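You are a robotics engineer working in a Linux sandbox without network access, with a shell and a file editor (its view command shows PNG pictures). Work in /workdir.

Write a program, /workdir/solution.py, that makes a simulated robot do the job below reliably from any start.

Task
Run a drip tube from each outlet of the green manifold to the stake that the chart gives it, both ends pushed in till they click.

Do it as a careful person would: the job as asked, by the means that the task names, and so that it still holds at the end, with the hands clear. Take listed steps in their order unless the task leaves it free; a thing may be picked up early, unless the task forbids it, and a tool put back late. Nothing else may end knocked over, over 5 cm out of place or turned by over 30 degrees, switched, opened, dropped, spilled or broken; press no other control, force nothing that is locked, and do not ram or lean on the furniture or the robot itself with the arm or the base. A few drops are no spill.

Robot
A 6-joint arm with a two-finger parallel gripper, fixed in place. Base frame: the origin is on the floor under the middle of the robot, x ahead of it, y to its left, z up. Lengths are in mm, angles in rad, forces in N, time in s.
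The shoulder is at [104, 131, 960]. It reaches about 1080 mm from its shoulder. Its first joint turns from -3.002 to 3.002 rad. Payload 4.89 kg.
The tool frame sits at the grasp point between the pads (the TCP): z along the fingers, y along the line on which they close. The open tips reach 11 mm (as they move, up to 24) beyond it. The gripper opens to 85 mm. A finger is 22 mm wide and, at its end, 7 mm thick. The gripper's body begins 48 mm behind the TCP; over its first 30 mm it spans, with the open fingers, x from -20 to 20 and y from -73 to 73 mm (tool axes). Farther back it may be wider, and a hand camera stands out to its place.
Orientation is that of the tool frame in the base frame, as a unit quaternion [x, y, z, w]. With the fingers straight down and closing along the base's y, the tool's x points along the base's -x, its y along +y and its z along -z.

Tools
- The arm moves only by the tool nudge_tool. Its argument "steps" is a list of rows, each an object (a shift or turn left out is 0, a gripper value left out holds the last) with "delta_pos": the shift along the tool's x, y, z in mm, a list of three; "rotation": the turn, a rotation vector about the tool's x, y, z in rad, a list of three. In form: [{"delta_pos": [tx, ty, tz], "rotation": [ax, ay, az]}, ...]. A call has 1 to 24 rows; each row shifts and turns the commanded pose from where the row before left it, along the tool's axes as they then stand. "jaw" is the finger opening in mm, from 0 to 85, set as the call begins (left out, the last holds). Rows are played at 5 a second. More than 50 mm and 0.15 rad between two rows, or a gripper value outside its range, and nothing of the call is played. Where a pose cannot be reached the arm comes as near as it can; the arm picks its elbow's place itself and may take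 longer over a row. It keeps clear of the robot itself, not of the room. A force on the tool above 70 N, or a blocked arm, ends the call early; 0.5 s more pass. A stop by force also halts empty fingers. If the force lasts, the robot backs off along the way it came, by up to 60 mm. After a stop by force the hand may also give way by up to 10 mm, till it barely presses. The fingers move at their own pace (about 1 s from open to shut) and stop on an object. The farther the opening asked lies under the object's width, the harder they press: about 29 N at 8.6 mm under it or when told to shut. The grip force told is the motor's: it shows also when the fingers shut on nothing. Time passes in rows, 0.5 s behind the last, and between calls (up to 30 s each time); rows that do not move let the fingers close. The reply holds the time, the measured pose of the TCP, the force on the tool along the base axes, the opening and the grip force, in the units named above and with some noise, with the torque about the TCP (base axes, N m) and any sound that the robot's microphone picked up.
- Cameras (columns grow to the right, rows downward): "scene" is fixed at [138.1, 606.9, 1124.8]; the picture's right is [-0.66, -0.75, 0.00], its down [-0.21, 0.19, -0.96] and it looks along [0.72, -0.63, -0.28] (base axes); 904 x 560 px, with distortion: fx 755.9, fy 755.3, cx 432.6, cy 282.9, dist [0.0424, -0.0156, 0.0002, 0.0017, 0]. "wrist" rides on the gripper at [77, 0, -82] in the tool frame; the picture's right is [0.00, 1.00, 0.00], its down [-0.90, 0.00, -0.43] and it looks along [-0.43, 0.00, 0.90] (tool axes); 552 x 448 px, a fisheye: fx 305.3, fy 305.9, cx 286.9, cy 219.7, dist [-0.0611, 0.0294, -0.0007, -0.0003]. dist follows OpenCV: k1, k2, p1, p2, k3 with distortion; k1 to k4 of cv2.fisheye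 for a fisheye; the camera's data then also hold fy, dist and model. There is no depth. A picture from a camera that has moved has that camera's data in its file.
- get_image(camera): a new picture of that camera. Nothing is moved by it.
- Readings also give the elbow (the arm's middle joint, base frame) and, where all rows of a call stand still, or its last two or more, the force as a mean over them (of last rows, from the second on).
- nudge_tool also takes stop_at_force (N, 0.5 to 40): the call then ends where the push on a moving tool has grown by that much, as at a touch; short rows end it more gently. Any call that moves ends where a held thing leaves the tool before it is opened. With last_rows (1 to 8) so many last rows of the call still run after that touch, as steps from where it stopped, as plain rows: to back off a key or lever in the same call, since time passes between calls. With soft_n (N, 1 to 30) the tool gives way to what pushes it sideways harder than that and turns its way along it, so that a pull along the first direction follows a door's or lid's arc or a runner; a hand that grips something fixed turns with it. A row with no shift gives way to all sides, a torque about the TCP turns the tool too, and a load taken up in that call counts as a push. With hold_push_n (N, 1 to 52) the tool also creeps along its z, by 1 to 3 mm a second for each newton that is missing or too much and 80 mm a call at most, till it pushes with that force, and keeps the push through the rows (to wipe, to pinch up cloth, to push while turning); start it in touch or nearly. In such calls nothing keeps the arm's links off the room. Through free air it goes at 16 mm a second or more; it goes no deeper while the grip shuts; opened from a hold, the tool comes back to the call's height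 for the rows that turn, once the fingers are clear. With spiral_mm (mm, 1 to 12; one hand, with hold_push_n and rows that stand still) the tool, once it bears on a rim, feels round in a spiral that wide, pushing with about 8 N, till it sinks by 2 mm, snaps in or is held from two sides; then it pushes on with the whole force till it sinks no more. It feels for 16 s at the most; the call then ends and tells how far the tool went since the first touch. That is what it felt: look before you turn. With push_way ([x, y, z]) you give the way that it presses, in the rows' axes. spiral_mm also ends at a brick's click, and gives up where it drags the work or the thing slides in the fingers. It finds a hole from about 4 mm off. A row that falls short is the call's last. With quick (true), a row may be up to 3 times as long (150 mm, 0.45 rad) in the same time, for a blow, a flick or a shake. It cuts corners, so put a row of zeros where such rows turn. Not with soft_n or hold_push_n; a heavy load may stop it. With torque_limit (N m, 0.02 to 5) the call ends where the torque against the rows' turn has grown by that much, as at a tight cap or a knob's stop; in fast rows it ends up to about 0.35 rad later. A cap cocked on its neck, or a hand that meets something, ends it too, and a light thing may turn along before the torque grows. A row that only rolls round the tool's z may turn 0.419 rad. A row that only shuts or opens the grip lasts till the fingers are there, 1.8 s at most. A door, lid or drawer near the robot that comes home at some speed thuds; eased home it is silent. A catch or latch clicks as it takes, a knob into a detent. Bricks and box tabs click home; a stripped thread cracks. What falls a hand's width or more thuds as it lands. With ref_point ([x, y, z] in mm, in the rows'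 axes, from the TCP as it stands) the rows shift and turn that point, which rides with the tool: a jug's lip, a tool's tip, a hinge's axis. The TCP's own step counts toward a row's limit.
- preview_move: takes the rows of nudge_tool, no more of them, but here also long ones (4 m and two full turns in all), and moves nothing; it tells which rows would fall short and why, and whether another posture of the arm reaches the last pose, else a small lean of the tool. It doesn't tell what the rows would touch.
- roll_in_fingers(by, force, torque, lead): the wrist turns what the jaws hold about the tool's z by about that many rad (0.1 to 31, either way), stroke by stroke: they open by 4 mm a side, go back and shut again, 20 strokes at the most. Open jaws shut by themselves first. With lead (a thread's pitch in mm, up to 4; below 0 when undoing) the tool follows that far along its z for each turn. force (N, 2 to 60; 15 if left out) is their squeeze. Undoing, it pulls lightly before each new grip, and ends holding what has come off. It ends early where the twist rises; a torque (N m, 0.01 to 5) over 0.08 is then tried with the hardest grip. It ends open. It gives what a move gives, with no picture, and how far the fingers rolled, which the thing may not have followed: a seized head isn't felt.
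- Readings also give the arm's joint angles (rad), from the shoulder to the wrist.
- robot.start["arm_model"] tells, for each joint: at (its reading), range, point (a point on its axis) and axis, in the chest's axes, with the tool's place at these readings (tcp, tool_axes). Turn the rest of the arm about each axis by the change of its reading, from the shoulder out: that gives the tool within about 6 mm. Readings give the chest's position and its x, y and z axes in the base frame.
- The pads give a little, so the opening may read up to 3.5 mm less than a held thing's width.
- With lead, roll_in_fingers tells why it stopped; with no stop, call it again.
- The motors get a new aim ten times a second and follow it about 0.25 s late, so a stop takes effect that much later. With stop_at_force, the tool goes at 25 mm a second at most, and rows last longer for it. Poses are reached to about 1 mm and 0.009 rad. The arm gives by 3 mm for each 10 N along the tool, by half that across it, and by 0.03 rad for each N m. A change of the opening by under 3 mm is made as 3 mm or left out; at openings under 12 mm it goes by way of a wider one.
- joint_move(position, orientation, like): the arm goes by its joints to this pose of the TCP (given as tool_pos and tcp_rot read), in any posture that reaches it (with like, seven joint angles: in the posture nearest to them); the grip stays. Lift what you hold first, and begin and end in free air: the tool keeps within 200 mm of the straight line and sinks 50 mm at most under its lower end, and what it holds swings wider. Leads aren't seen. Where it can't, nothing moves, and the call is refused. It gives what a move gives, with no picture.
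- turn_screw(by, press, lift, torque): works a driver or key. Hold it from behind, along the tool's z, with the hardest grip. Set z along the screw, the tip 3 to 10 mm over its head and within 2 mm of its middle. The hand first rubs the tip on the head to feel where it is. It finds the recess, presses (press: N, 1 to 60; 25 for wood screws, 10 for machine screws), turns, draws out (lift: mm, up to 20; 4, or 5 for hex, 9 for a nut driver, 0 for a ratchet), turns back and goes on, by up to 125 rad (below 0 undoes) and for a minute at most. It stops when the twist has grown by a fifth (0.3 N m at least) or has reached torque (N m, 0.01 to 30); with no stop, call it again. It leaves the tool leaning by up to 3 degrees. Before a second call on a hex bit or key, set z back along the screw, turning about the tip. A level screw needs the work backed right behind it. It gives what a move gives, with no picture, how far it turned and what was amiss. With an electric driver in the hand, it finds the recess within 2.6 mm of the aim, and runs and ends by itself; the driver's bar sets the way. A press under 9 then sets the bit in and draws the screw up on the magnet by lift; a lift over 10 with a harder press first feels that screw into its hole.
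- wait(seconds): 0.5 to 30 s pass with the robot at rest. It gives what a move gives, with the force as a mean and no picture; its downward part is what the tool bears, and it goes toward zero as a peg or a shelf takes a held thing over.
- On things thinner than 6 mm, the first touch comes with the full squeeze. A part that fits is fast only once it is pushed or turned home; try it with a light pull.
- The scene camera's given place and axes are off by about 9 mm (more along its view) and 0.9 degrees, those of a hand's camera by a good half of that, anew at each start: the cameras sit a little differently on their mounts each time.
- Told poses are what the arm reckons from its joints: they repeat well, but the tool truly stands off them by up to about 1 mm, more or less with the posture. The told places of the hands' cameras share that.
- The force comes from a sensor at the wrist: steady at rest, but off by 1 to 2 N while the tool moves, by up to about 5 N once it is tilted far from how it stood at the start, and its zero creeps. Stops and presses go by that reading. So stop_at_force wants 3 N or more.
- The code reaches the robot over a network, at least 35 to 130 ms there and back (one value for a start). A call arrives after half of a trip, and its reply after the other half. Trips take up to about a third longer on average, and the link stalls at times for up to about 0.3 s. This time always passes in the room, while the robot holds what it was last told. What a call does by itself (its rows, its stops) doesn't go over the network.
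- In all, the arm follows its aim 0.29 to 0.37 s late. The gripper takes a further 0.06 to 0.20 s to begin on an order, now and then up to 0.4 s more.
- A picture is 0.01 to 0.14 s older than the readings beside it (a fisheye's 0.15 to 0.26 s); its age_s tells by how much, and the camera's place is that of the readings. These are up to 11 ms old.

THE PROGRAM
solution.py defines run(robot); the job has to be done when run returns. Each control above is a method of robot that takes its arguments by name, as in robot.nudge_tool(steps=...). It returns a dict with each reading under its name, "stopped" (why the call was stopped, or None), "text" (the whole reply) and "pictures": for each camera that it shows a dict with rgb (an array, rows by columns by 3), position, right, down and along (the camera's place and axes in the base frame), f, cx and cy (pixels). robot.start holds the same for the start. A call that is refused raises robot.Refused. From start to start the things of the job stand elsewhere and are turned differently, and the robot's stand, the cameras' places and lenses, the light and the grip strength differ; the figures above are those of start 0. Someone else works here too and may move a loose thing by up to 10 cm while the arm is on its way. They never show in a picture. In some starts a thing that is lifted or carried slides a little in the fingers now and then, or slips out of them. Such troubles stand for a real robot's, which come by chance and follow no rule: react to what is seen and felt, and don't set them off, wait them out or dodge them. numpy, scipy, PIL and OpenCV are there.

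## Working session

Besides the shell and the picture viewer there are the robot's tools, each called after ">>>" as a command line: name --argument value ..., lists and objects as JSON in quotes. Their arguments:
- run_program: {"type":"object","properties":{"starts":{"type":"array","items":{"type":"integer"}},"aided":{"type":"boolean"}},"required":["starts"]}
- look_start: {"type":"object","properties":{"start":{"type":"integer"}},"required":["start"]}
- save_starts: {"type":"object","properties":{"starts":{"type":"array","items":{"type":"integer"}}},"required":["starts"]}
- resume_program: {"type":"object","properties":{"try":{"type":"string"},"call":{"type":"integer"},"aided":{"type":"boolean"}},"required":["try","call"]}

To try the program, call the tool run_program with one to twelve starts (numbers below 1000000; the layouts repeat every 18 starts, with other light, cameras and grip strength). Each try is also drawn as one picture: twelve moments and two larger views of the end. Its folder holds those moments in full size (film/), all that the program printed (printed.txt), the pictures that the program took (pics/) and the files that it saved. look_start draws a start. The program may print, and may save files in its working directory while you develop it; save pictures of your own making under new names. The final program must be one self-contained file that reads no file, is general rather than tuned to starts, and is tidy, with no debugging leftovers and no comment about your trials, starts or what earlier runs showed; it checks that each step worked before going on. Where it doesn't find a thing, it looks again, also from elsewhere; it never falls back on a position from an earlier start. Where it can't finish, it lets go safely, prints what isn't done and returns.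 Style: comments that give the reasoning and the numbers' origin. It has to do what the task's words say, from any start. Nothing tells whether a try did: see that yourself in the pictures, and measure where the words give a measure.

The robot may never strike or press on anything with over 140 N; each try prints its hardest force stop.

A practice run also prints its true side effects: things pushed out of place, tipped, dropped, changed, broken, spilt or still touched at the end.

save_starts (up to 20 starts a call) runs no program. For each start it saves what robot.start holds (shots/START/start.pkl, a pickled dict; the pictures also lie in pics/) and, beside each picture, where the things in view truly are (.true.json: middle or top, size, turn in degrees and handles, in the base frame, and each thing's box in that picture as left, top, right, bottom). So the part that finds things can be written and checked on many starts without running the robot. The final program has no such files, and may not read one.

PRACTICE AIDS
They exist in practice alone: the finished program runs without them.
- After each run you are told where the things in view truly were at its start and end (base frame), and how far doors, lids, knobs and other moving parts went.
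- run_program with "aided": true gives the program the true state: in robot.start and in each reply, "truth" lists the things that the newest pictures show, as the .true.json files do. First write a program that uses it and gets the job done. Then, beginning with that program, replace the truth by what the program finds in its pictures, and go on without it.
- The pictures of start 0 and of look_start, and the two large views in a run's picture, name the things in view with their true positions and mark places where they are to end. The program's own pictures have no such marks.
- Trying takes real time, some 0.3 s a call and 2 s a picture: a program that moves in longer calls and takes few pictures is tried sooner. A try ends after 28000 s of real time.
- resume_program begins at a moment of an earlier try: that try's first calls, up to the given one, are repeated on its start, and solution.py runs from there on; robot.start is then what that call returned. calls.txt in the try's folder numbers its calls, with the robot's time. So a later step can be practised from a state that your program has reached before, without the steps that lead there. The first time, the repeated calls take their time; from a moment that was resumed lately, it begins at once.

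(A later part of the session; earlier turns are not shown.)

```bash
cd /workdir/dev && cat src/40_connector.py src/50_bench.py
```

```text
# ---------------------------------------------------------------------------- connectors

class BenchView(View):
    """A picture of the bench with two layers: `grey`, about 1 on connectors, and `dark`,
    about 1 on tubes. Both are 0 on the wood, whose colour is taken at the given points."""

    def __init__(self, picture, mount, bench_points, clear):
        super().__init__(picture, mount)
        colours = self.sample(bench_points).reshape(-1, 3)
        wood = np.median(colours[colours[:, 0] > 1.1 * colours[:, 2] + 10], 0)
        red, _, blue = np.moveaxis(self.rgb.astype(np.float32), -1, 0)
        # Blue in excess of the wood's share stays 0 in shadows; grey has some 0.4 of the wood's red.
        self.grey = (blue - red * wood[2] / wood[0]) / (0.4 * wood[0])
        self.dark = np.clip((0.6 - self.rgb.max(2) / wood[0]) / 0.3, 0, 1).astype(np.float32)
        self.clear = clear

    def sees(self, points):
        """Whether points are in the picture, beside the hand, and near enough to show a tube."""
        return (self.sample(points, self.clear) > 0.99) & (norm(points - self.position) < 540)


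def beside_hand(view, pose):
    """A layer for all pictures of the hand camera: 0 where the hand hides the room, else 1."""
    rays = view.rays(grid(*map(np.arange, view.rgb.shape[:2]))[..., ::-1]) @ pose.axes
    eye = (view.position - pose.position) @ pose.axes
    hit = eye + rays * (FINGER_HALF - eye[0]) / np.minimum(rays[..., :1], -1e-3)
    span = np.interp(FINGER_END + 3 - hit[..., 2], HAND[:, 0], 1.1 * HAND[:, 3], left=-1)
    in_circle = rays @ (view.axes[:, 2] @ pose.axes) > np.cos(54 * DEG)
    return ((np.abs(hit[..., 1]) > span) & in_circle).astype(np.float32)


class Connector:
    """The middle of a connector's body, and the heading and rise of its barb."""

    radius, behind = BODY_RADIUS, 0.0

    def __init__(self, position, heading, pitch=0.0, match=0.0):
        self.position, self.heading, self.pitch, self.match = np.array(position, float), heading, pitch, match
        self.axis = np.cos(pitch) * ahead(heading) + np.sin(pitch) * UP

    @classmethod
    def seated(cls, port):
        return cls(port.point(-BODY_HALF), port.heading)

    def laid_on(self, top):
        return Connector([*self.position[:2], top + BODY_RADIUS], self.heading, 0.0, self.match)

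    def point(self, along):
        return self.position + np.multiply.outer(along, self.axis)

    def distance(self, points):
        """Roughly how far points are from its surface."""
        along = np.clip((points - self.position) @ self.axis, COLLAR_END, BARB_TIP)
        return norm(points - self.point(along)) - np.where(np.abs(along) < BODY_HALF, BODY_RADIUS, COLLAR_RADIUS)

    def outline(self, eye, rays):
        """How far inside the connector's silhouette each ray passes (below 0: outside)."""
        side = np.cross(rays, self.axis)
        sine, cosine = norm(side), rays @ self.axis
        offset = self.position - eye
        aside = np.abs(side @ offset) / sine
        along = (cosine * (rays @ offset) - offset @ self.axis) / sine ** 2
        parts = []
        for back, front, radius in ((COLLAR_END, 0, COLLAR_RADIUS), (-BODY_HALF, BODY_HALF, BODY_RADIUS),
                                    (0, BARB_TIP, BARB_RADIUS)):
            bulge = np.abs(cosine) * np.sqrt(np.maximum(radius ** 2 - aside ** 2, 0))
            parts.append(np.minimum(radius - aside, np.minimum(along - back, front - along) * sine + bulge))
        return np.max(parts, 0)


class Stretch(Connector):
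    """A bit of tube, `behind` mm from its connector, that the hand may take in its stead."""

    radius = TUBE_RADIUS

    def __init__(self, front, rear, behind):
        super().__init__((front + rear) / 2, heading_of(front - rear), np.arcsin((front - rear)[2] / norm(front - rear)))
        self.behind = behind


def fit_connector(views, guess, lying, up_to=np.inf):
    """Fit the silhouette to the views' grey layers. `lying` holds height and pitch at the
    guess; what lies beyond `up_to` along its axis is left out. The result's `match` is the
    mean correlation."""
    patches = []
    for view in views:
        middle = view.project(guess.position)
        size = 34 * view.focal[0] / norm(guess.position - view.position)
        columns, rows = (np.arange(max(0, int(m - size)), min(limit, int(m + size)))
                         for m, limit in zip(middle, view.grey.shape[::-1]))
        if not view.sees(guess.position[None])[0]:
            continue
        pixels = np.stack(np.meshgrid(columns, rows), -1)
        rays, along = view.rays(pixels), (view.on_plane(pixels, guess.position) - guess.position) @ guess.axis
        near = (guess.outline(view.position, rays) > -6) & (along < up_to)
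        patches.append((view.position, rays[near], view.grey[np.ix_(rows, columns)][near], 34 / size))
    if not patches:
        return Connector(guess.position, guess.heading, guess.pitch)

    def placed(x):
        x = np.r_[x, 0, 0]
        return Connector(guess.position + x[[0, 1, 3]], guess.heading + x[2] / 20, guess.pitch + x[4] / 20)

    def errors(x, blur):
        misses = []
        for eye, rays, grey, pixel in patches:
            model = np.tanh(placed(x).outline(eye, rays) / max(blur, 1.2 * pixel))
            model, grey = model - model.mean(), grey - grey.mean()
            misses.append(model / (norm(model) + 1e-6) - grey / (norm(grey) + 1e-6))
        return misses

    x = np.zeros(3 if lying else 5)
    for blur in (3.0, 0.0):
        x = least_squares(lambda x: np.concatenate(errors(x, blur)), x, method="lm", ftol=1e-4, max_nfev=120).x
    connector = placed(x)
    connector.match = np.mean([1 - miss @ miss / 2 for miss in errors(x, 0.0)])
    return connector


def spot_connectors(views, points, possible):
    """Connectors that the first view shows over a grid of points (1 mm apart, at the height of
    a lying one's axis). The other views tell at which of the `possible` heights they are."""
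    view = views[0]
    grey = view.sample(points, view.grey)
    blob = (cv2.GaussianBlur(grey, (0, 0), 3.5) - cv2.GaussianBlur(grey, (0, 0), 12)) * view.sees(points)
    found = []
    for peak in np.argwhere((blob > 0.2) & (blob == cv2.dilate(blob, disc(5)))):
        centre = points[tuple(peak)]
        others = sorted((v for v in views[1:] if v.sees(centre[None])[0]), key=lambda v: norm(v.position - centre))[:2]
        if not others:
            continue
        heights = np.arange(-170, 110, 2.0)
        ray = centre + np.outer(heights, view.position - centre) / (view.position - centre)[2]
        agreement = np.min([ndimage.uniform_filter1d(v.sample(ray, v.grey), 7) for v in others], 0)
        centre = ray[np.argmax(np.minimum(agreement, 0.7) * possible(ray) - np.abs(heights) / 600)]
        spokes = centre + np.array([np.outer(np.arange(-18, 19), ahead(h * DEG)) for h in range(0, 180, 10)])
        heading = 10 * DEG * np.minimum(view.sample(spokes, view.grey), 0.6).sum(1).argmax()
        fits = [fit_connector([view], Connector(centre, h), True) for h in (heading, heading + np.pi)]
        # The barb is thinner than the collar, and the tube leaves from the collar.
        best = max(fits, key=lambda c: c.match + 0.08 * view.sample(c.point(COLLAR_END - np.arange(2, 10)), view.dark).mean())
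        if best.match > 0.55:
            found.append(fit_connector([view] + others, best, False))
    return found



# ---------------------------------------------------------------------------- the bench

class Bench:
    """The bench and what stands on it. Its own coordinates run toward the manifold, to the
    left and up, from the point under the middle of the outlets."""

    def __init__(self, outlets):
        self.outlets, self.stakes = outlets, []
        self.middle = np.mean([outlet.position for outlet in outlets], 0)
        self.heading = outlets[0].heading
        self.top = self.middle[2] - OUTLET_HEIGHT
        self.edge = None

    def place(self, local):
        return [*self.middle[:2], self.top] + np.asarray(local, float) @ frame(self.heading)

    def local(self, points):
        return (points - self.place([0, 0, 0])) @ frame(self.heading).T

    def side(self, port):
        return 1 if self.local(port.position)[1] > 0 else -1

    def planter(self, side):
        return [stake for stake in self.stakes if self.side(stake) == side]

    def find_edge(self, views):
        """The front edge: the line along the manifold across which the colour changes throughout."""
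        depths = np.arange(-450, -180)
        changes = 0
        for view in views:
            points = self.place(grid(depths, self.local(view.position)[1] + np.arange(-150, 150, 5), 0))
            colours, seen = view.sample(points), view.sees(points)
            changes += np.percentile(norm(colours[4:] - colours[:-4]) * seen[4:] * seen[:-4], 30, axis=1)
        self.edge = depths[2 + changes.argmax()]

    def room(self, points):
        """Distance of points from the manifold, planters, stakes, plants and seated connectors.
        Each is a box, given from a port as (inward, left, up) and measured in pictures."""
        manifold = Port(self.middle, self.heading)
        boxes = [(manifold, (0, -115, -60), (60, 115, 14)), (manifold, (9, -115, -60), (200, 115, 47))]
        for stake in self.stakes:
            boxes += [(stake, (-1, -43, -120), (90, 43, -21)), (stake, (0, -14, -30), (26, 14, 14)),
                      (stake, (20, -36, -30), (80, 36, 14))]
        boxes += [(port, (-32, -7, -7), (0, 7, 7)) for port in self.outlets + self.stakes if port.plugged]
        distances = []
        for port, low, high in boxes:
            local = frame(port.heading) @ (np.reshape(points, (-1, 3)) - port.position).T
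            distances.append(np.maximum(np.c_[list(low)] - local, local - np.c_[list(high)]).max(0))
        return np.min(distances, 0).reshape(np.shape(points)[:-1])

    def hand_room(self, pose, jaw=JAW_OPEN):
        """The hand's least distance from those things. Only its fingertips may touch the bench."""
        heights = np.arange(0, HAND[-1, 0], 5)
        front, rear, span = (np.interp(heights, HAND[:, 0], column) for column in HAND.T[1:])
        span += np.interp(heights, HAND[3:5, 0], ((jaw - JAW_OPEN) / 2, 0))
        across, along = grid(np.linspace(0, 1, 7), np.linspace(-1, 1, 11)).reshape(-1, 2).T[..., None]
        hand = np.stack(np.broadcast_arrays(front + across * (rear - front), along * span, FINGER_END - heights), -1)
        upper = self.local(pose.point(hand[:, heights > 30]))
        return min(self.room(pose.point(hand)).min(), np.maximum(self.edge - upper[..., 0], upper[..., 2]).min())

    def covers(self, line, position):
        """Whether a place is within 40 mm of a finished line's loop: about half an ellipse
        between its ports, as long as the tube less its sag."""
        a, b = (self.local(Connector.seated(port).point(COLLAR_END))[:2] for port in line)
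        half = abs(a[1] - b[1]) / 2
        reach = np.sqrt(max(2 * ((TUBE_LENGTH - 28) / np.pi) ** 2 - half ** 2, 60 ** 2))
        depth, aside = self.local(position)[:2] - (a + b) / 2
        return (max(0, -depth) / (reach + 40)) ** 3 + (abs(aside) / (half + 40)) ** 3 < 1


class Snapshot:
    """The loose connectors and the tubes, as some views of the bench show them."""

    def __init__(self, bench, views):
        self.bench, self.views = bench, views
        found = []
        for view in views:
            middle = int(bench.local(view.position)[1])
            points = bench.place(grid(range(-520, 70), range(middle - 280, middle + 280), BODY_RADIUS))
            found += spot_connectors([view] + [other for other in views if other is not view], points, self.possible)
        self.loose = []
        for connector in sorted(found, key=lambda c: -c.match):
            # Markings and the floor match up to 0.72, but not at the height of the bench, where
            # connectors that touch each other match as badly.
            height, room = connector.position[2] - bench.top, bench.room(connector.position)
            if (connector.match > (0.55 if 2 < height < 20 and room > 5 else 0.75) and height < 130 and room > -3
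                    and self.has_tube(connector) and all(norm(connector.position - c.position) > 9 for c in self.loose)):
                self.loose.append(connector.laid_on(bench.top) if 2 < height < 10.5 else connector)

    def possible(self, points):
        """Whether a connector can be there: on the bench, propped up, or hanging over the edge."""
        depth, _, height = self.bench.local(points).T
        return ((height > BODY_RADIUS - 1) | (depth < self.bench.edge)) & (height < 130) & (self.bench.room(points) > 2)

    def darkness(self, points):
        """The views' dark layers at an array of points, masked where a view doesn't see them."""
        return np.ma.masked_array([view.sample(points, view.dark) for view in self.views],
                                  [~view.sees(points) for view in self.views])

    def has_tube(self, connector, play=3):
        """Whether something dark lies across the line behind the collar; unseen counts as dark."""
        across = np.outer(range(-play, play + 1), left(connector.heading))
        behind = connector.point(COLLAR_END - play - np.arange(1, 9))[:, None] + across
        return self.darkness(behind).max(2).mean(0).filled(1).mean() > 0.4

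    def shows(self, stakes):
        """Whether the stakes' tops show their colours where they should be."""
        tops = np.array([stake.point(STAKE_HALF, 0, STAKE_HALF) for stake in stakes])
        gaps = [norm(tint(colour) - stake.tint) for view in self.views
                for stake, colour, seen in zip(stakes, view.sample(tops), view.sees(tops)) if seen]
        print("shows", np.round(gaps, 2)) if np.mean(np.less(gaps, 0.35)) < 0.9 else 0  # DEV
        return sum(gap < 0.35 for gap in gaps) >= 0.6 * len(gaps)

    def taken(self, points, besides=None):
        """Whether a tube (dark in every view) or a connector is at each point."""
        taken = self.darkness(points).min(0).filled(0) > 0.5
        for other in self.loose:
            if besides is None or norm(other.position - besides.position) > 6:
                taken |= other.distance(points) < 0
        return taken

    def crowding(self, connector, pose):
        """The area, in mm2, of other things in the fingers' way to a connector, or between them,
        where a tube would be caught. A tube right across makes about 120."""
        points = pose.point(grid(range(-13, 14, 2), range(-21, 22, 2), FINGER_END - np.arange(1, 110, 3)))
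        across = np.array([left(connector.heading), np.cross(connector.axis, left(connector.heading))])
        own = (np.abs((points - connector.position) @ across.T) < (connector.radius + 2, 12)).all(-1)
        return 4 * (self.taken(points, connector) & ~own).any(-1).sum()

    def follow(self, connector, up_to):
        """Grow a beam of paths from a connector's collar, which pay for each step off the dark and
        for each bend. After each step, yields their length, points, last directions and costs."""
        stride = 8.0
        bends = grid((-40, -22, -10, 0, 10, 22, 40), (-11, 0, 11)).reshape(-1, 2) * DEG
        paths, costs = connector.point(COLLAR_END)[None, None], np.zeros(1)
        angles = np.array([[connector.heading + np.pi, -connector.pitch]])
        for length in np.arange(stride, up_to, stride):
            angles = angles[:, None] + bends
            heading, pitch = np.moveaxis(angles, -1, 0)
            ways = np.stack([np.cos(pitch) * np.cos(heading), np.cos(pitch) * np.sin(heading), np.sin(pitch)], -1)
            points = paths[:, -1:] + stride * ways
            local = self.bench.local(points)
            landed = (local[..., 2] < TUBE_RADIUS) & (local[..., 0] > self.bench.edge)
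            points[landed, 2], angles[landed, 1] = self.bench.top + TUBE_RADIUS, 0
            costs = costs[:, None] + 1 - self.darkness(points).mean(0).filled(0.6) + 1.2 * norm(bends) ** 2
            order = np.argsort(costs, None)[:6000]
            points, angles, ways, costs = (a.reshape(-1, *a.shape[2:])[order] for a in (points, angles, ways, costs))
            cells = np.round(np.c_[points, angles] / [3, 3, 5, 0.25, 0.3]) @ 1000.0 ** np.arange(5)
            kept = np.sort(np.unique(cells, return_index=True)[1])[:700]
            paths = np.concatenate([paths[order[kept] // len(bends)], points[kept, None]], 1)
            angles, costs = angles[kept], costs[kept]
            yield length, paths, ways[kept], costs

    def course(self, connector):
        """Stretches along a connector's half of the tube."""
        *_, (length, paths, _, _) = self.follow(connector, TUBE_LENGTH / 2)
        behind = np.linspace(0, length, len(paths[0])) - COLLAR_END
        return [Stretch(*stretch) for stretch in zip(paths[0], paths[0, 4:], behind[2:])]

    def trace(self, connector, candidates):
        """How badly each candidate fits as the far end of a connector's tube. Where tubes run
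        side by side the beam splits, and the tube's length decides."""
        misfits = np.full(len(candidates), np.inf)
        for length, paths, ways, costs in self.follow(connector, 1.1 * TUBE_LENGTH):
            if length > 0.88 * TUBE_LENGTH:
                arrivals = [np.min(costs + (norm(paths[:, -1] - c.point(COLLAR_END)) / 7) ** 2 + 2 * norm(ways - c.axis) ** 2)
                            for c in candidates]
                misfits = np.minimum(misfits, np.add(arrivals, ((length - TUBE_LENGTH) / 18) ** 2))
        return misfits

    def pair(self, connectors, doubts=0):
        """Each connector's far end, or None. True pairs have misfits under 5. `doubts` are
        added to those of the first connector."""
        misfits = np.array([self.trace(connector, connectors) for connector in connectors])
        misfits = np.minimum(misfits, misfits.T)
        misfits[0] += doubts
        misfits[:, 0] += doubts
        np.fill_diagonal(misfits, 20)
        return {connectors[i]: connectors[j] if i != j else None for i, j in zip(*linear_sum_assignment(misfits))}
```

```bash
cd /workdir/dev && cat src/60_eyes.py; cat build.py; cat ed.py; cat brief.py; cat snap.py
```

```text
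# ---------------------------------------------------------------------------- looking round

class Surveyor:
    """Takes the hand camera to where it can measure things, and keeps `bench` up to date."""

    def __init__(self, robot, arm):
        self.robot, self.arm = robot, arm
        self.mount = np.zeros(6)
        self.bench = self.clear = None

    def look(self, *way, **options):
        """Go along the way, let the arm settle (pictures are up to 0.26 s old) and take a picture."""
        if way:
            self.arm.move(*way, rest=6, **options)
        reply = self.robot.get_image(camera="wrist")
        self.arm.heard += reply.get("heard", "")
        return View(reply["pictures"]["wrist"], self.mount)

    def viewpoint(self, target, distance, heading, tilt, roll=0.0, below=0.0):
        """The pose from which the hand camera has the target `below` rad under its axis, where
        the fingers don't hide it; drawn back toward the shoulder if it is out of reach."""
        angle = CAMERA_LEAN - below
        pose = Pose(target, heading, tilt, roll).carrying(CAMERA + distance * np.array([-np.sin(angle), 0, np.cos(angle)]))
        while self.arm.spare_reach(pose) < 15:
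            pose = pose.shifted(-5 * ahead(heading_of(pose.position - self.arm.shoulder)))
        return pose

    def rise(self):
        if self.bench and self.arm.aim.position[2] < self.bench.top + TRAVEL_HEIGHT - 5:
            self.arm.move(self.arm.aim.at_height(self.bench.top + TRAVEL_HEIGHT), step=30)

    def survey(self):
        """Measure all ports. Returns the lines as (outlet, stake) pairs."""
        pictures = self.measure_outlets(self.find_manifold())
        bench = self.bench
        for side, attempt in zip((1, -1, -1, 1, 1, -1), (0, 0, 1, 1, 2, 2)):
            if len(bench.stakes) < LINES:
                found, views = self.scan_planter(side, attempt)
                bench.stakes += [new for new in found if all(norm(new.position - s.position) > 20 for s in bench.stakes)]
                pictures += [view.picture for view in views]
        if len(bench.stakes) < LINES:
            raise Trouble("not all stakes were found")
        bench.stakes = self.stakes_by_chart()
        self.mount = adjust(pictures, bench.outlets + bench.stakes, self.mount)
        for number, (outlet, stake) in enumerate(zip(bench.outlets, bench.stakes), 1):
            outlet.name, stake.name = f"outlet {number}", f"the stake of line {number}"
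            row = sorted((s.position for s in bench.planter(bench.side(stake))), key=lambda p: bench.local(p)[1])
            stake.home, stake.heading = stake.position, heading_of(row[-1] - row[0]) - np.pi / 2
        return list(zip(bench.outlets, bench.stakes))

    def find_manifold(self):
        """The outlets, to a cm or two. The hand pans at its starting height until it sees them."""
        height, shoulder = self.arm.aim.position[2], self.arm.shoulder
        # The scene camera is aimed at the work from about a metre, so the pan begins there.
        scene = self.robot.start["pictures"]["scene"]
        likely = scene["position"] + 1000 * np.array(scene["along"]) - shoulder
        for radius, pan in itertools.product((520, 620, 420), (0, 15, -15, 35, -35, 60, -60)):
            heading = heading_of(likely) + pan * DEG
            view = self.look(Pose(shoulder + radius * ahead(heading), heading, 22 * DEG).at_height(height))
            row = find_outlet_row(view)
            if row is not None:
                return row
        raise Trouble("the manifold was not found")

    def measure_outlets(self, row):
        """Measure the outlets and, by turning the hand about all axes, the camera's mount."""
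        pictures, sightings = [], []
        for distance, turn, tilt, roll in ((300, 0, 25, 0), (240, 40, 15, 0), (230, 0, 20, -25), (210, 0, 38, 0),
                                           (230, 0, 20, 25), (240, -40, 15, 0), (200, 0, 12, 0)):
            heading = heading_of(row[0] - row[-1]) - np.pi / 2
            view = self.look(self.viewpoint(row.mean(0), distance, heading + turn * DEG, tilt * DEG, roll * DEG))
            pictures.append(view.picture)
            seen = find_outlet_row(view)
            if seen is not None:
                sightings.append([(view, pixel) for pixel in view.project(seen)])
                row = np.array([triangulate(s) for s in zip(*sightings)]) if len(sightings) > 1 else seen
        if len(sightings) < 2:
            raise Trouble("the outlets could not be measured")
        outlets = [Port(place, heading) for place in row]
        for _ in range(2):
            self.mount = adjust(pictures, outlets, self.mount)
        heading = heading_of(outlets[0].position - outlets[-1].position) - np.pi / 2
        self.bench = Bench([Port(outlet.position, heading) for outlet in outlets])
        return pictures

    def scan_planter(self, side, attempt):
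        """The free sockets on one side, and the views. Further attempts look from elsewhere."""
        bench = self.bench
        target = bench.place([(0, side * 265, 100), (-50, side * 330, 130), (20, side * 190, 140)][attempt])
        self.rise()
        views = [self.look(self.viewpoint(target, distance, bench.heading + turn * DEG, tilt * DEG), jaw=85)
                 for distance, turn, tilt in ((250, 0, 30), (200, 25, 25), (200, -25, 25), (210, 0, 10))]
        return [stake for stake in find_stakes(views, bench.middle, bench.heading) if bench.side(stake) == side], views

    def stakes_by_chart(self):
        """The stakes in the order of the chart's swatches. Neighbouring paints' tints are 0.35 apart."""
        bench = self.bench
        for aside, distance in itertools.product((30, 110, -60), (380, 430)):
            target = bench.place([130, aside, 130])
            view = self.look(self.viewpoint(target, distance, bench.heading, 42 * DEG, below=6 * DEG))
            swatches = read_chart(view, bench.middle, bench.heading)
            if swatches is not None:
                gaps = norm(swatches[:, None] - [stake.tint for stake in bench.stakes])
                rows, chosen = linear_sum_assignment(gaps ** 2)
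                print("chart", gaps[rows, chosen], [round(bench.local(bench.stakes[k].position)[1]) for k in chosen])  # DEV
                if gaps[rows, chosen].max() < 0.35:
                    return [bench.stakes[k] for k in chosen]
        raise Trouble("the chart could not be read")

    def find_planter_again(self, side):
        """Follow a planter that is no longer where it was, by the colours of its free stakes."""
        planter = self.bench.planter(side)
        for attempt in range(3):
            places = {}
            for found in self.scan_planter(side, attempt)[0]:
                stake = min(planter, key=lambda s: norm(s.tint - found.tint))
                if norm(stake.tint - found.tint) < 0.25 and abs(stake.position[2] - found.position[2]) < 4:
                    places[stake] = found.position
            if places:
                return move_planter(planter, places)
        raise Trouble("a planter was not found again")

    def is_open(self, port):
        """Whether a port's hole shows."""
        view = self.look(self.viewpoint(port.position, 250, port.heading, 25 * DEG, below=10 * DEG), jaw=85)
        print("is_open?", port.name)  # DEV
        return find_hole(view, port.position, port.heading, 15) is not None

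    def look_down(self, target, distance, heading, tilt):
        return self.look_at_bench(self.viewpoint(target, distance, heading, tilt, below=15 * DEG), JAW_OPEN)

    def look_at_bench(self, pose, jaw):
        view = self.look(pose, jaw=jaw)
        if self.clear is None:
            self.clear = beside_hand(view, self.arm.pose)
        wood = self.bench.place(grid(range(-290, -40, 10), range(-550, 550, 10), 0))
        return BenchView(view.picture, self.mount, wood, self.clear)

    def sweep(self, depth):
        """Five views along the bench, from three slants by turns so that every tube shows parallax."""
        bench = self.bench
        stations = [(340, 6), (170, -10), (0, 18), (-170, -10), (-340, 6)]
        if bench.local(self.arm.aim.position)[1] < 0:
            stations.reverse()
        self.rise()
        views = [self.look_down(bench.place([depth, aside, 0]), 350, bench.heading, tilt * DEG) for aside, tilt in stations]
        if bench.edge is None:
            bench.find_edge(views)
        return views

    def inspect(self, connector):
        """Measure a connector from close by, in two views from either side of it."""
        top = self.bench.top
        distance = 255 + max(0, top - connector.position[2])
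        views = [self.look_down(connector.position + side * left(connector.heading), distance, connector.heading, 0)
                 for side in (60, -60)]
        fit = fit_connector(views, connector, False)
        print("inspect", self.bench.local(fit.position), round(fit.pitch / DEG, 1), round(fit.match, 2), fit.position - connector.position)  # DEV
        if fit.match < 0.5 or norm(fit.position - connector.position) > 20:
            raise Trouble("the connector is no longer where it was seen")
        if fit.position[2] < top + BODY_RADIUS + 2.2 and abs(fit.pitch) < 5 * DEG:
            fit = fit_connector(views, fit.laid_on(top), True)
        return fit


def move_planter(planter, places):
    """Shift a planter's stakes so that some come to their new places; with two, turn it as well."""
    old, new = (np.array(points)[:, :2] @ [1, 1j] for points in ([s.position for s in places], list(places.values())))
    turn = np.angle(np.vdot(old - old.mean(), new - new.mean())) if len(places) > 1 else 0.0
    print("planter", np.round(new - old, 1), round(turn / DEG, 1))  # DEV
    for stake in planter:
        moved = new.mean() + (stake.position[:2] @ [1, 1j] - old.mean()) * np.exp(1j * turn)
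        stake.position = np.array([moved.real, moved.imag, stake.position[2]])
        stake.heading += turn

import sys,glob,re
def source(extra=None,final=False):
    s=''.join(open(f).read() for f in sorted(glob.glob('/workdir/dev/src/*.py')))
    if final: return ''.join(l for l in s.splitlines(True) if not l.rstrip().endswith('# DEV')).rstrip()+'\n'
    if extra: s+=open(f'/workdir/dev/{extra}').read()
    return s+open('/workdir/dev/rec.py').read()
if __name__=='__main__':
    a=sys.argv[1] if len(sys.argv)>1 else None
    s=source(final=True) if a=='final' else source(a)
    compile(s,'solution.py','exec'); open('/workdir/solution.py','w').write(s)
def sub(f,*pairs):
    s=open('/workdir/dev/src/'+f).read()
    for a,b in pairs:
        assert s.count(a)==1,(f,a,s.count(a)); s=s.replace(a,b)
    open('/workdir/dev/src/'+f,'w').write(s)
import sys,re
from replay import rundir
import glob
for r in [x for a in sys.argv[1:] for x in ([a] if '_' in a else [a+'_'+d.split('start')[1] for d in sorted(glob.glob(f'/workdir/runs/{int(a):03d}_*'))])]:
    print('==',r); out=[]; last={}
    for l in open(rundir(r)+'/out.txt'):
        if '] ' not in l: print(l,end=''); continue
        h,t=l.strip().split('] ',1); h=' '.join(h[1:].split()[:2]); w=t.split()[0]; t=re.sub(' +',' ',t); last[w]=t
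        if w=='pushed': out.append(('o' if 'outlet' in t else 's')+re.search(r'\d',t)[0]+('' if 'snap' in t else '?'))
        elif w=='squeeze': out.append('Q'+re.search(r'\d',t)[0])
        elif w in('draw','rake'): out.append('<'+t[:22].replace('[','').replace('.','')+'>')
        elif w=='squeezed': out[-1]+='!' if 'snap' in t else '.'
        elif 'into the open first' in t: pass
        elif w in('Setback','Stopped:','Not','All','The','PLANTER','is_open?'):
            k=last.get('A') or last.get('B') or ''
            print(' '.join(out),'|',h,t.replace('Setback on the line from outlet','SB')[:70],'|',k[:50],'|',last.get('take','')[5:60]); out=[]
        elif w=='map': last={}
from ld import *
import re,copy,time,cv2
def jobs(run,only=None):
    """yield (call, picture count, job) at each 'map' line of a run, with the current code"""
    d=rundir(run); L=open(d+'/out.txt').read().split('\n')
    c0=int(re.match(r'\[c(\d+)',[l for l in L if '] map' in l][0])[1])
    st=state(run,c0); R=Replay(run); j=m.Job(R); j.bench=j.eyes.bench=b=st['job']['bench']; j.lines=st['job']['lines']; j.eyes.mount=mount=st['mount']
    files=picfiles(d,'wrist'); reads=[R.start]+[r for n,k,r in R.log if n=='get_image' and k['camera']=='wrist']
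    allr=[R.start]+[r for n,k,r in R.log if 'wrist' in r['pictures']]; idx=[[i for i,a in enumerate(allr) if a is r][0] for r in reads]
    wood=b.place(m.grid(range(-290,-40,10),range(-550,550,10),0))
    def view(p):
        pic=load(files[idx[p]])
        if j.eyes.clear is None: j.eyes.clear=m.beside_hand(m.View(pic,mount),m.Pose.read([R.log[i-1][2] for i,e in enumerate(R.log) if e[2] is reads[p]][0]))
        return m.BenchView(pic,mount,wood,j.eyes.clear)
    j.view=view; k=-1
    for l in L:
        for port in b.outlets+b.stakes:
            if '] pushed '+port.name in l: port.plugged=True; port.clicked='snap' in l
            if 'come out of '+port.name in l: port.plugged=port.clicked=False
        if '] map' in l:
            k+=1; c,p=map(int,re.match(r'\[c(\d+) p(\d+)',l).groups())
            if only is None or only(k,c,j):
                j.snapshot=m.Snapshot(b,[view(q) for q in range(p-4,p+1)]); yield c,p,j
def loc(j,c): return c and (*j.bench.local(c.position).round().astype(int),round(m.wrap(c.heading-j.bench.heading)/m.DEG))
def ortho(j,scale=1.5):
    b=j.bench; P=b.place(m.grid(np.arange(110,-380,-1/scale),np.arange(500,-500,-1/scale),2.5)); V=j.snapshot.views
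    w=np.array([v.sees(P)*1e3-m.norm(P-v.position) for v in V]).argmax(0)
    im=np.take_along_axis(np.array([v.sample(P) for v in V]),w[None,...,None],0)[0].astype(np.uint8)[...,::-1].copy()
    px=lambda p:tuple(((np.array([500,110])-b.local(p)[[1,0]])*scale).round().astype(int).tolist())
    return im,px
```

```bash
cd /workdir/dev && cat src/30_view.py; python3 brief.py 34_13
```

```text
# ---------------------------------------------------------------------------- pictures

class View:
    """A picture with its camera. `mount` corrects the told pose: a shift and a rotation
    vector, both in the camera's axes."""

    def __init__(self, picture, mount=np.zeros(6)):
        self.picture = picture
        self.rgb = picture["rgb"]
        u, _, vt = np.linalg.svd(np.array([picture["right"], picture["down"], picture["along"]]).T)
        self.position = picture["position"] + u @ vt @ mount[:3]
        self.axes = u @ vt @ Rotation.from_rotvec(mount[3:]).as_matrix()
        self.focal = np.array([picture["f"], picture.get("fy", picture["f"])])
        self.centre = np.array([picture["cx"], picture["cy"]])
        self.dist = np.array(picture.get("dist", np.zeros(5)), float)
        self.fisheye = picture.get("model") == "fisheye"

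    def project(self, points):
        q = (np.asarray(points, float) - self.position) @ self.axes
        r = np.hypot(q[..., 0], q[..., 1]) + 1e-9
        if self.fisheye:
            t, terms = np.arctan2(r, q[..., 2]), self.dist[:4]
        else:
            t, terms = r / np.maximum(q[..., 2], 1e-3), self.dist[[0, 1, 4]]
        bent = t * np.polyval([*terms[::-1], 1], t * t)
        return q[..., :2] * (bent / r)[..., None] * self.focal + self.centre

    def rays(self, pixels):
        pixels = np.asarray(pixels, float)
        undistort = cv2.fisheye.undistortPoints if self.fisheye else cv2.undistortPoints
        flat = undistort(((pixels - self.centre) / self.focal).reshape(-1, 1, 2), np.eye(3), self.dist)[:, 0]
        rays = np.c_[flat, np.ones(len(flat))] @ self.axes.T
        return (rays / norm(rays)[:, None]).reshape(pixels.shape[:-1] + (3,))

    def on_plane(self, pixels, point, normal=UP):
        rays = self.rays(pixels)
        return self.position + rays * ((point - self.position) @ normal / (rays @ normal))[..., None]

    def sample(self, points, layer=None):
        """Colours, or values of a layer of the picture, at an array of points; 0 outside it."""
        layer = self.rgb if layer is None else layer
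        pixels = self.project(points).astype(np.float32)
        values = cv2.remap(np.asarray(layer, np.float32), pixels.reshape(-1, pixels.shape[-2], 2), None, cv2.INTER_LINEAR)
        return values.reshape(pixels.shape[:-1] + layer.shape[2:])


def triangulate(sightings):
    """The point nearest to the rays of (view, pixel) pairs."""
    across = [np.eye(3) - np.outer(ray, ray) for ray in (view.rays(pixel) for view, pixel in sightings)]
    return np.linalg.solve(sum(across), sum(a @ view.position for a, (view, _) in zip(across, sightings)))


def disc(radius):
    return cv2.getStructuringElement(cv2.MORPH_ELLIPSE, (2 * radius + 1,) * 2)


def is_green(rgb):
    """The manifold's paint, about (40, 85, 55). Leaves have less blue than red."""
    r, g, b = np.moveaxis(np.asarray(rgb, np.float32), -1, 0)
    return (g > 1.35 * r + 3) & (g > 1.08 * b) & (b > 0.85 * r)


def find_outlet_row(view):
    """The outlets from left to right, or None: an evenly spaced, level row of white marks on
    green, with more marks (the numbers) above it. The nominal pitch gives their distance."""
    rgb = cv2.GaussianBlur(view.rgb, (0, 0), 0.7)
    green = is_green(rgb)
    solid = cv2.morphologyEx(green.astype(np.uint8), cv2.MORPH_CLOSE, disc(7))
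    labels, count = ndimage.label(cv2.morphologyEx(solid, cv2.MORPH_OPEN, disc(3)))
    best, row = 0.12, None
    for label in 1 + np.flatnonzero(np.bincount(labels.ravel(), minlength=count + 1)[1:] > 400):
        hull = cv2.convexHull(np.argwhere(labels == label)[:, ::-1].astype(np.int32))
        patch = cv2.fillConvexPoly(np.zeros_like(solid), hull, 1) > 0
        white = patch & (rgb.min(2) > 1.2 * np.median(rgb[patch & green, 1]))
        marks, found = ndimage.label(white, np.ones((3, 3)))
        share = np.bincount(marks.ravel(), minlength=found + 1)[1:] / patch.sum()
        kept = 1 + np.flatnonzero((share > 0.002) & (share < 0.05))
        if not LINES < len(kept) < 30:
            continue
        pixels = np.array(ndimage.center_of_mass(white, marks, kept))[:, ::-1]
        if view.rays(pixels)[:, 2].max() > -0.1:
            continue
        level = view.on_plane(pixels, view.position - UP) - view.position
        for a, b in itertools.permutations(level, 2):
            pitch = norm(b - a) / (LINES - 1)
            gaps = norm(np.linspace(a, b, LINES)[:, None] - level) / pitch
            above = np.cross(b - a, level - a)[:, 2] / norm(b - a) / pitch
            if np.cross(b, a)[2] > 0 and gaps.min(1).max() < best and (above > 0.4).sum() >= 4:
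                best = gaps.min(1).max()
                row = view.position + level[gaps.argmin(1)] * OUTLET_PITCH / pitch
    return row


def find_dark_dots(view):
    """Pixels that may be holes, best first: spots darker than all of a ring round them."""
    light = cv2.GaussianBlur(view.rgb.max(2).astype(np.float32), (0, 0), 0.6)
    radii = np.array([2.5, 3.3, 4.3, 5.6, 7.3, 9.5])
    scores = []
    for radius in radii:
        shifts = radius * np.array([ahead(a)[:2] * [1, 0.85] for a in np.arange(12) * 30 * DEG])
        ring = np.min([cv2.warpAffine(light, np.c_[np.eye(2), s], light.shape[::-1]) for s in shifts], 0)
        scores.append((ring - cv2.GaussianBlur(light, (0, 0), radius / 5)) / (ring + 30))
    score = np.max(scores, 0)
    peaks = np.argwhere((score > 0.3) & (score == cv2.dilate(score, disc(5))))
    return sorted((p[::-1].astype(float) for p in peaks), key=lambda p: -score[int(p[1]), int(p[0])])


def find_hole(view, guess, heading, search=5.0):
    """Pixel of the middle of the 6 mm hole near `guess` on an upright face, or None."""
    cell = 0.25
    x, y = np.meshgrid(*[np.arange(-search - 8, search + 8.1, cell)] * 2)
    face = view.sample(guess + x[..., None] * left(heading) + y[..., None] * UP).max(-1)
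    r = np.hypot(*np.mgrid[-26:27, -26:27]) * cell

    def mean_over(image, where):
        return cv2.filter2D(image, -1, (where / where.sum()).astype(np.float32))

    rim = (r > 4.3) & (r < 6)
    dark, light = mean_over(face, r < 2), mean_over(face, rim)
    uneven = np.sqrt(np.maximum(mean_over(face * face, rim) - light ** 2, 0))
    score = np.where(np.hypot(x, y) <= search, (light - dark - 1.5 * uneven) / (light + 20), 0)
    peak = np.unravel_index(score.argmax(), score.shape)
    if score[peak] < 0.3:
        return None
    darkness = np.clip((0.6 - (face - dark[peak]) / (light[peak] - dark[peak])) / 0.4, 0, 1)
    cx, cy = x[peak], y[peak]
    for _ in range(3):
        weight = darkness * (np.hypot(x - cx, y - cy) < 4.5)
        cx, cy = np.average(x, weights=weight), np.average(y, weights=weight)
    return view.project(guess + cx * left(heading) + cy * UP)


def faces(view, port):
    """Whether a hole is near enough and seen squarely enough (within 60 degrees) to be measured."""
    sight = port.position - view.position
    return norm(sight) < 340 and sight @ ahead(port.heading) > 0.5 * norm(sight)


class Port:
    """An outlet or a stake's socket. A connector goes in along `heading`."""

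    def __init__(self, position, heading):
        self.position, self.heading = position, heading
        self.name, self.tint, self.home, self.crept = "", None, position, 0
        self.plugged = self.clicked = False

    def point(self, inward, leftward=0.0, upward=0.0):
        return self.position + np.array([inward, leftward, upward]) @ frame(self.heading)


def adjust(pictures, ports, mount):
    """Fit the hand camera's mount and the holes' places to all sightings. Returns the mount."""
    sightings = []
    for picture in pictures:
        view = View(picture, mount)
        pixels = {k: find_hole(view, p.position, p.heading, 7) for k, p in enumerate(ports) if faces(view, p)}
        seen = [k for k, pixel in pixels.items() if pixel is not None]
        if seen:
            sightings.append((picture, seen, np.array([pixels[k] for k in seen])))
    places = np.ravel([port.position for port in ports])

    def errors(x):
        points = x[6:].reshape(-1, 3)
        misses = [(View(pic, x[:6]).project(points[seen]) - pixels).ravel() for pic, seen, pixels in sightings]
        # Priors, weighed against 0.2 px: the mount is good to 3 mm and 6 mrad per axis.
        return np.concatenate(misses + [x[:3] * 0.2 / 3, x[3:6] * 0.2 / 0.006, (x[6:] - places) * 0.2 / 20])

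    fit = least_squares(errors, np.r_[mount, places], loss="soft_l1", f_scale=0.3, x_scale="jac")
    for port, place in zip(ports, fit.x[6:].reshape(-1, 3)):
        port.position = place
    print("adjust", fit.x[:3].round(2), (fit.x[3:6] / DEG).round(2), [len(s[1]) for s in sightings], np.abs(fit.fun).max().round(2), fit.fun.std().round(2))  # DEV
    return fit.x[:6]


def find_stakes(views, middle, heading):
    """Sockets of the stakes: dots that agree in three views and sit in an evenly coloured face."""
    dots = [find_dark_dots(view)[:40] for view in views]
    stakes = []
    for i, j in itertools.combinations(range(len(views)), 2):
        for a, b in itertools.product(dots[i], dots[j]):
            point = triangulate([(views[i], a), (views[j], b)])
            offset = point - middle
            if (norm(views[i].project(point) - a) > 2 or not 20 < offset[2] < 120
                    or abs(offset @ ahead(heading)) > 180 or (abs(offset @ left(heading)) < 120 and offset[2] < 50)
                    or any(norm(point - stake.position) < 20 for stake in stakes)):
                continue
            sightings = [(view, find_hole(view, point, heading, 3)) for view in views]
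            sightings = [(view, pixel) for view, pixel in sightings if pixel is not None]
            if len(sightings) >= 2:
                stake = Port(triangulate(sightings), heading)
                rings = [face_colours(view, stake) for view, _ in sightings]
                even = [ring for ring in rings if norm(ring.std(0)) < 0.15 * norm(ring.mean(0))]
                if len(even) >= 2:
                    stake.tint = tint(np.mean(even, (0, 1)))
                    stakes.append(stake)
    return stakes


def face_colours(view, port):
    """Colours on a ring of 8 mm round a hole: outside its rim, inside a stake's face."""
    angles = np.arange(0, 360, 15)[:, None] * DEG
    return view.sample(port.position + 8 * (np.cos(angles) * left(port.heading) + np.sin(angles) * UP))


def tint(colour):
    """A colour's hue as a vector: about 1 long for any vivid paint, short for white."""
    vivid = colour - colour.mean()
    return vivid / np.hypot(norm(vivid), 0.3 * colour.mean() + 1)


def read_chart(view, middle, heading):
    """The swatches' tints for outlets 1 to 6, or None. The chart leans back behind the manifold.
    In each row, from the top, a line leads from the number to a swatch 0.8 rows past its end."""
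    slope = np.cos(25 * DEG) * UP + np.sin(25 * DEG) * ahead(heading)
    sheet = middle + 150 * ahead(heading) + grid(range(320, -80, -1), range(380, -380, -1)) @ [slope, left(heading)]
    rgb = cv2.GaussianBlur(view.sample(sheet), (0, 0), 2, sigmaY=0.7)
    light = rgb.max(2)
    ink = light < 0.8 * cv2.morphologyEx(light, cv2.MORPH_CLOSE, np.ones((11, 1)))
    labels, _ = ndimage.label(ink, np.ones((3, 3)))
    strokes = []
    for label, box in enumerate(ndimage.find_objects(labels), 1):
        y, x = (np.argwhere(labels[box] == label) + [box[0].start, box[1].start]).T
        if np.ptp(x) > 50:
            line = np.polyfit(x, y, 1)
            if np.std(y - np.polyval(line, x)) < 2.2:
                strokes.append([(end, np.polyval(line, end)) for end in (x.min(), x.max())])
    strokes = np.array(sorted(strokes, key=lambda stroke: stroke[1][1]))
    for (_, first), (_, last) in itertools.combinations(strokes, 2):
        pitch = norm(last - first) / (LINES - 1)
        gaps = norm(np.linspace(first, last, LINES)[:, None] - strokes[:, 1])
        if gaps.min(1).max() < 0.25 * pitch:
            starts, ends = strokes[gaps.argmin(1)].swapaxes(0, 1)
            spots = ends + 0.8 * pitch * (ends - starts) / norm(ends - starts)[:, None]
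            return np.array([tint(cv2.getRectSubPix(rgb, (7, 7), tuple(spot)).mean((0, 1))) for spot in spots])
    return None

== 34_13
<draw 64 0 -25 94 6> o4 s4 o1 s1 | c280 p76 SB 2: the connector has slid in the fingers. | A [-95. 199. 6.] [-109. -256. 6.] 60 0 wait 2 [1,  | True 12.8 [1.38 0. 0.67] tilt 14 roll 0 collar -18.75
o2 s2? o3 s3? o5 s5? | c611 p152 SB 6: the fingers did not get hold of one thing alone. | A [-376. 156. -41.] None 354 0 wait 1 [1] | False 0.0 [-50.95 0. 190.56] tilt 12 roll 0 collar -17.
<draw 37 147 -406 87> | c647 p160 SB 6: the fingers did not get hold of one thing alone. | A [-381. 166. -63.] None 619 None wait 0 [0] | False 0.0 [-57.17 0. 246.11] tilt -43 roll 0 collar -21
 | c750 p173 SB 6: the fingers did not get hold of one thing alone. | A [-371. 160. -50.] None 760 60 wait 1 [1] | False 0.0 [-842.86 0. -846.56] tilt 12 roll 0 collar -2
 | c784 p183 SB 6: no loose tube is in sight. |  | 
 | c817 p193 SB 6: no loose tube is in sight. |  | 
 | c850 p203 SB 6: no loose tube is in sight. |  | 
 | c883 p213 SB 6: no loose tube is in sight. |  | 
 | c901 p218 Not done: no tube has clicked into the stake of line 2, the stake of l |  | 
```

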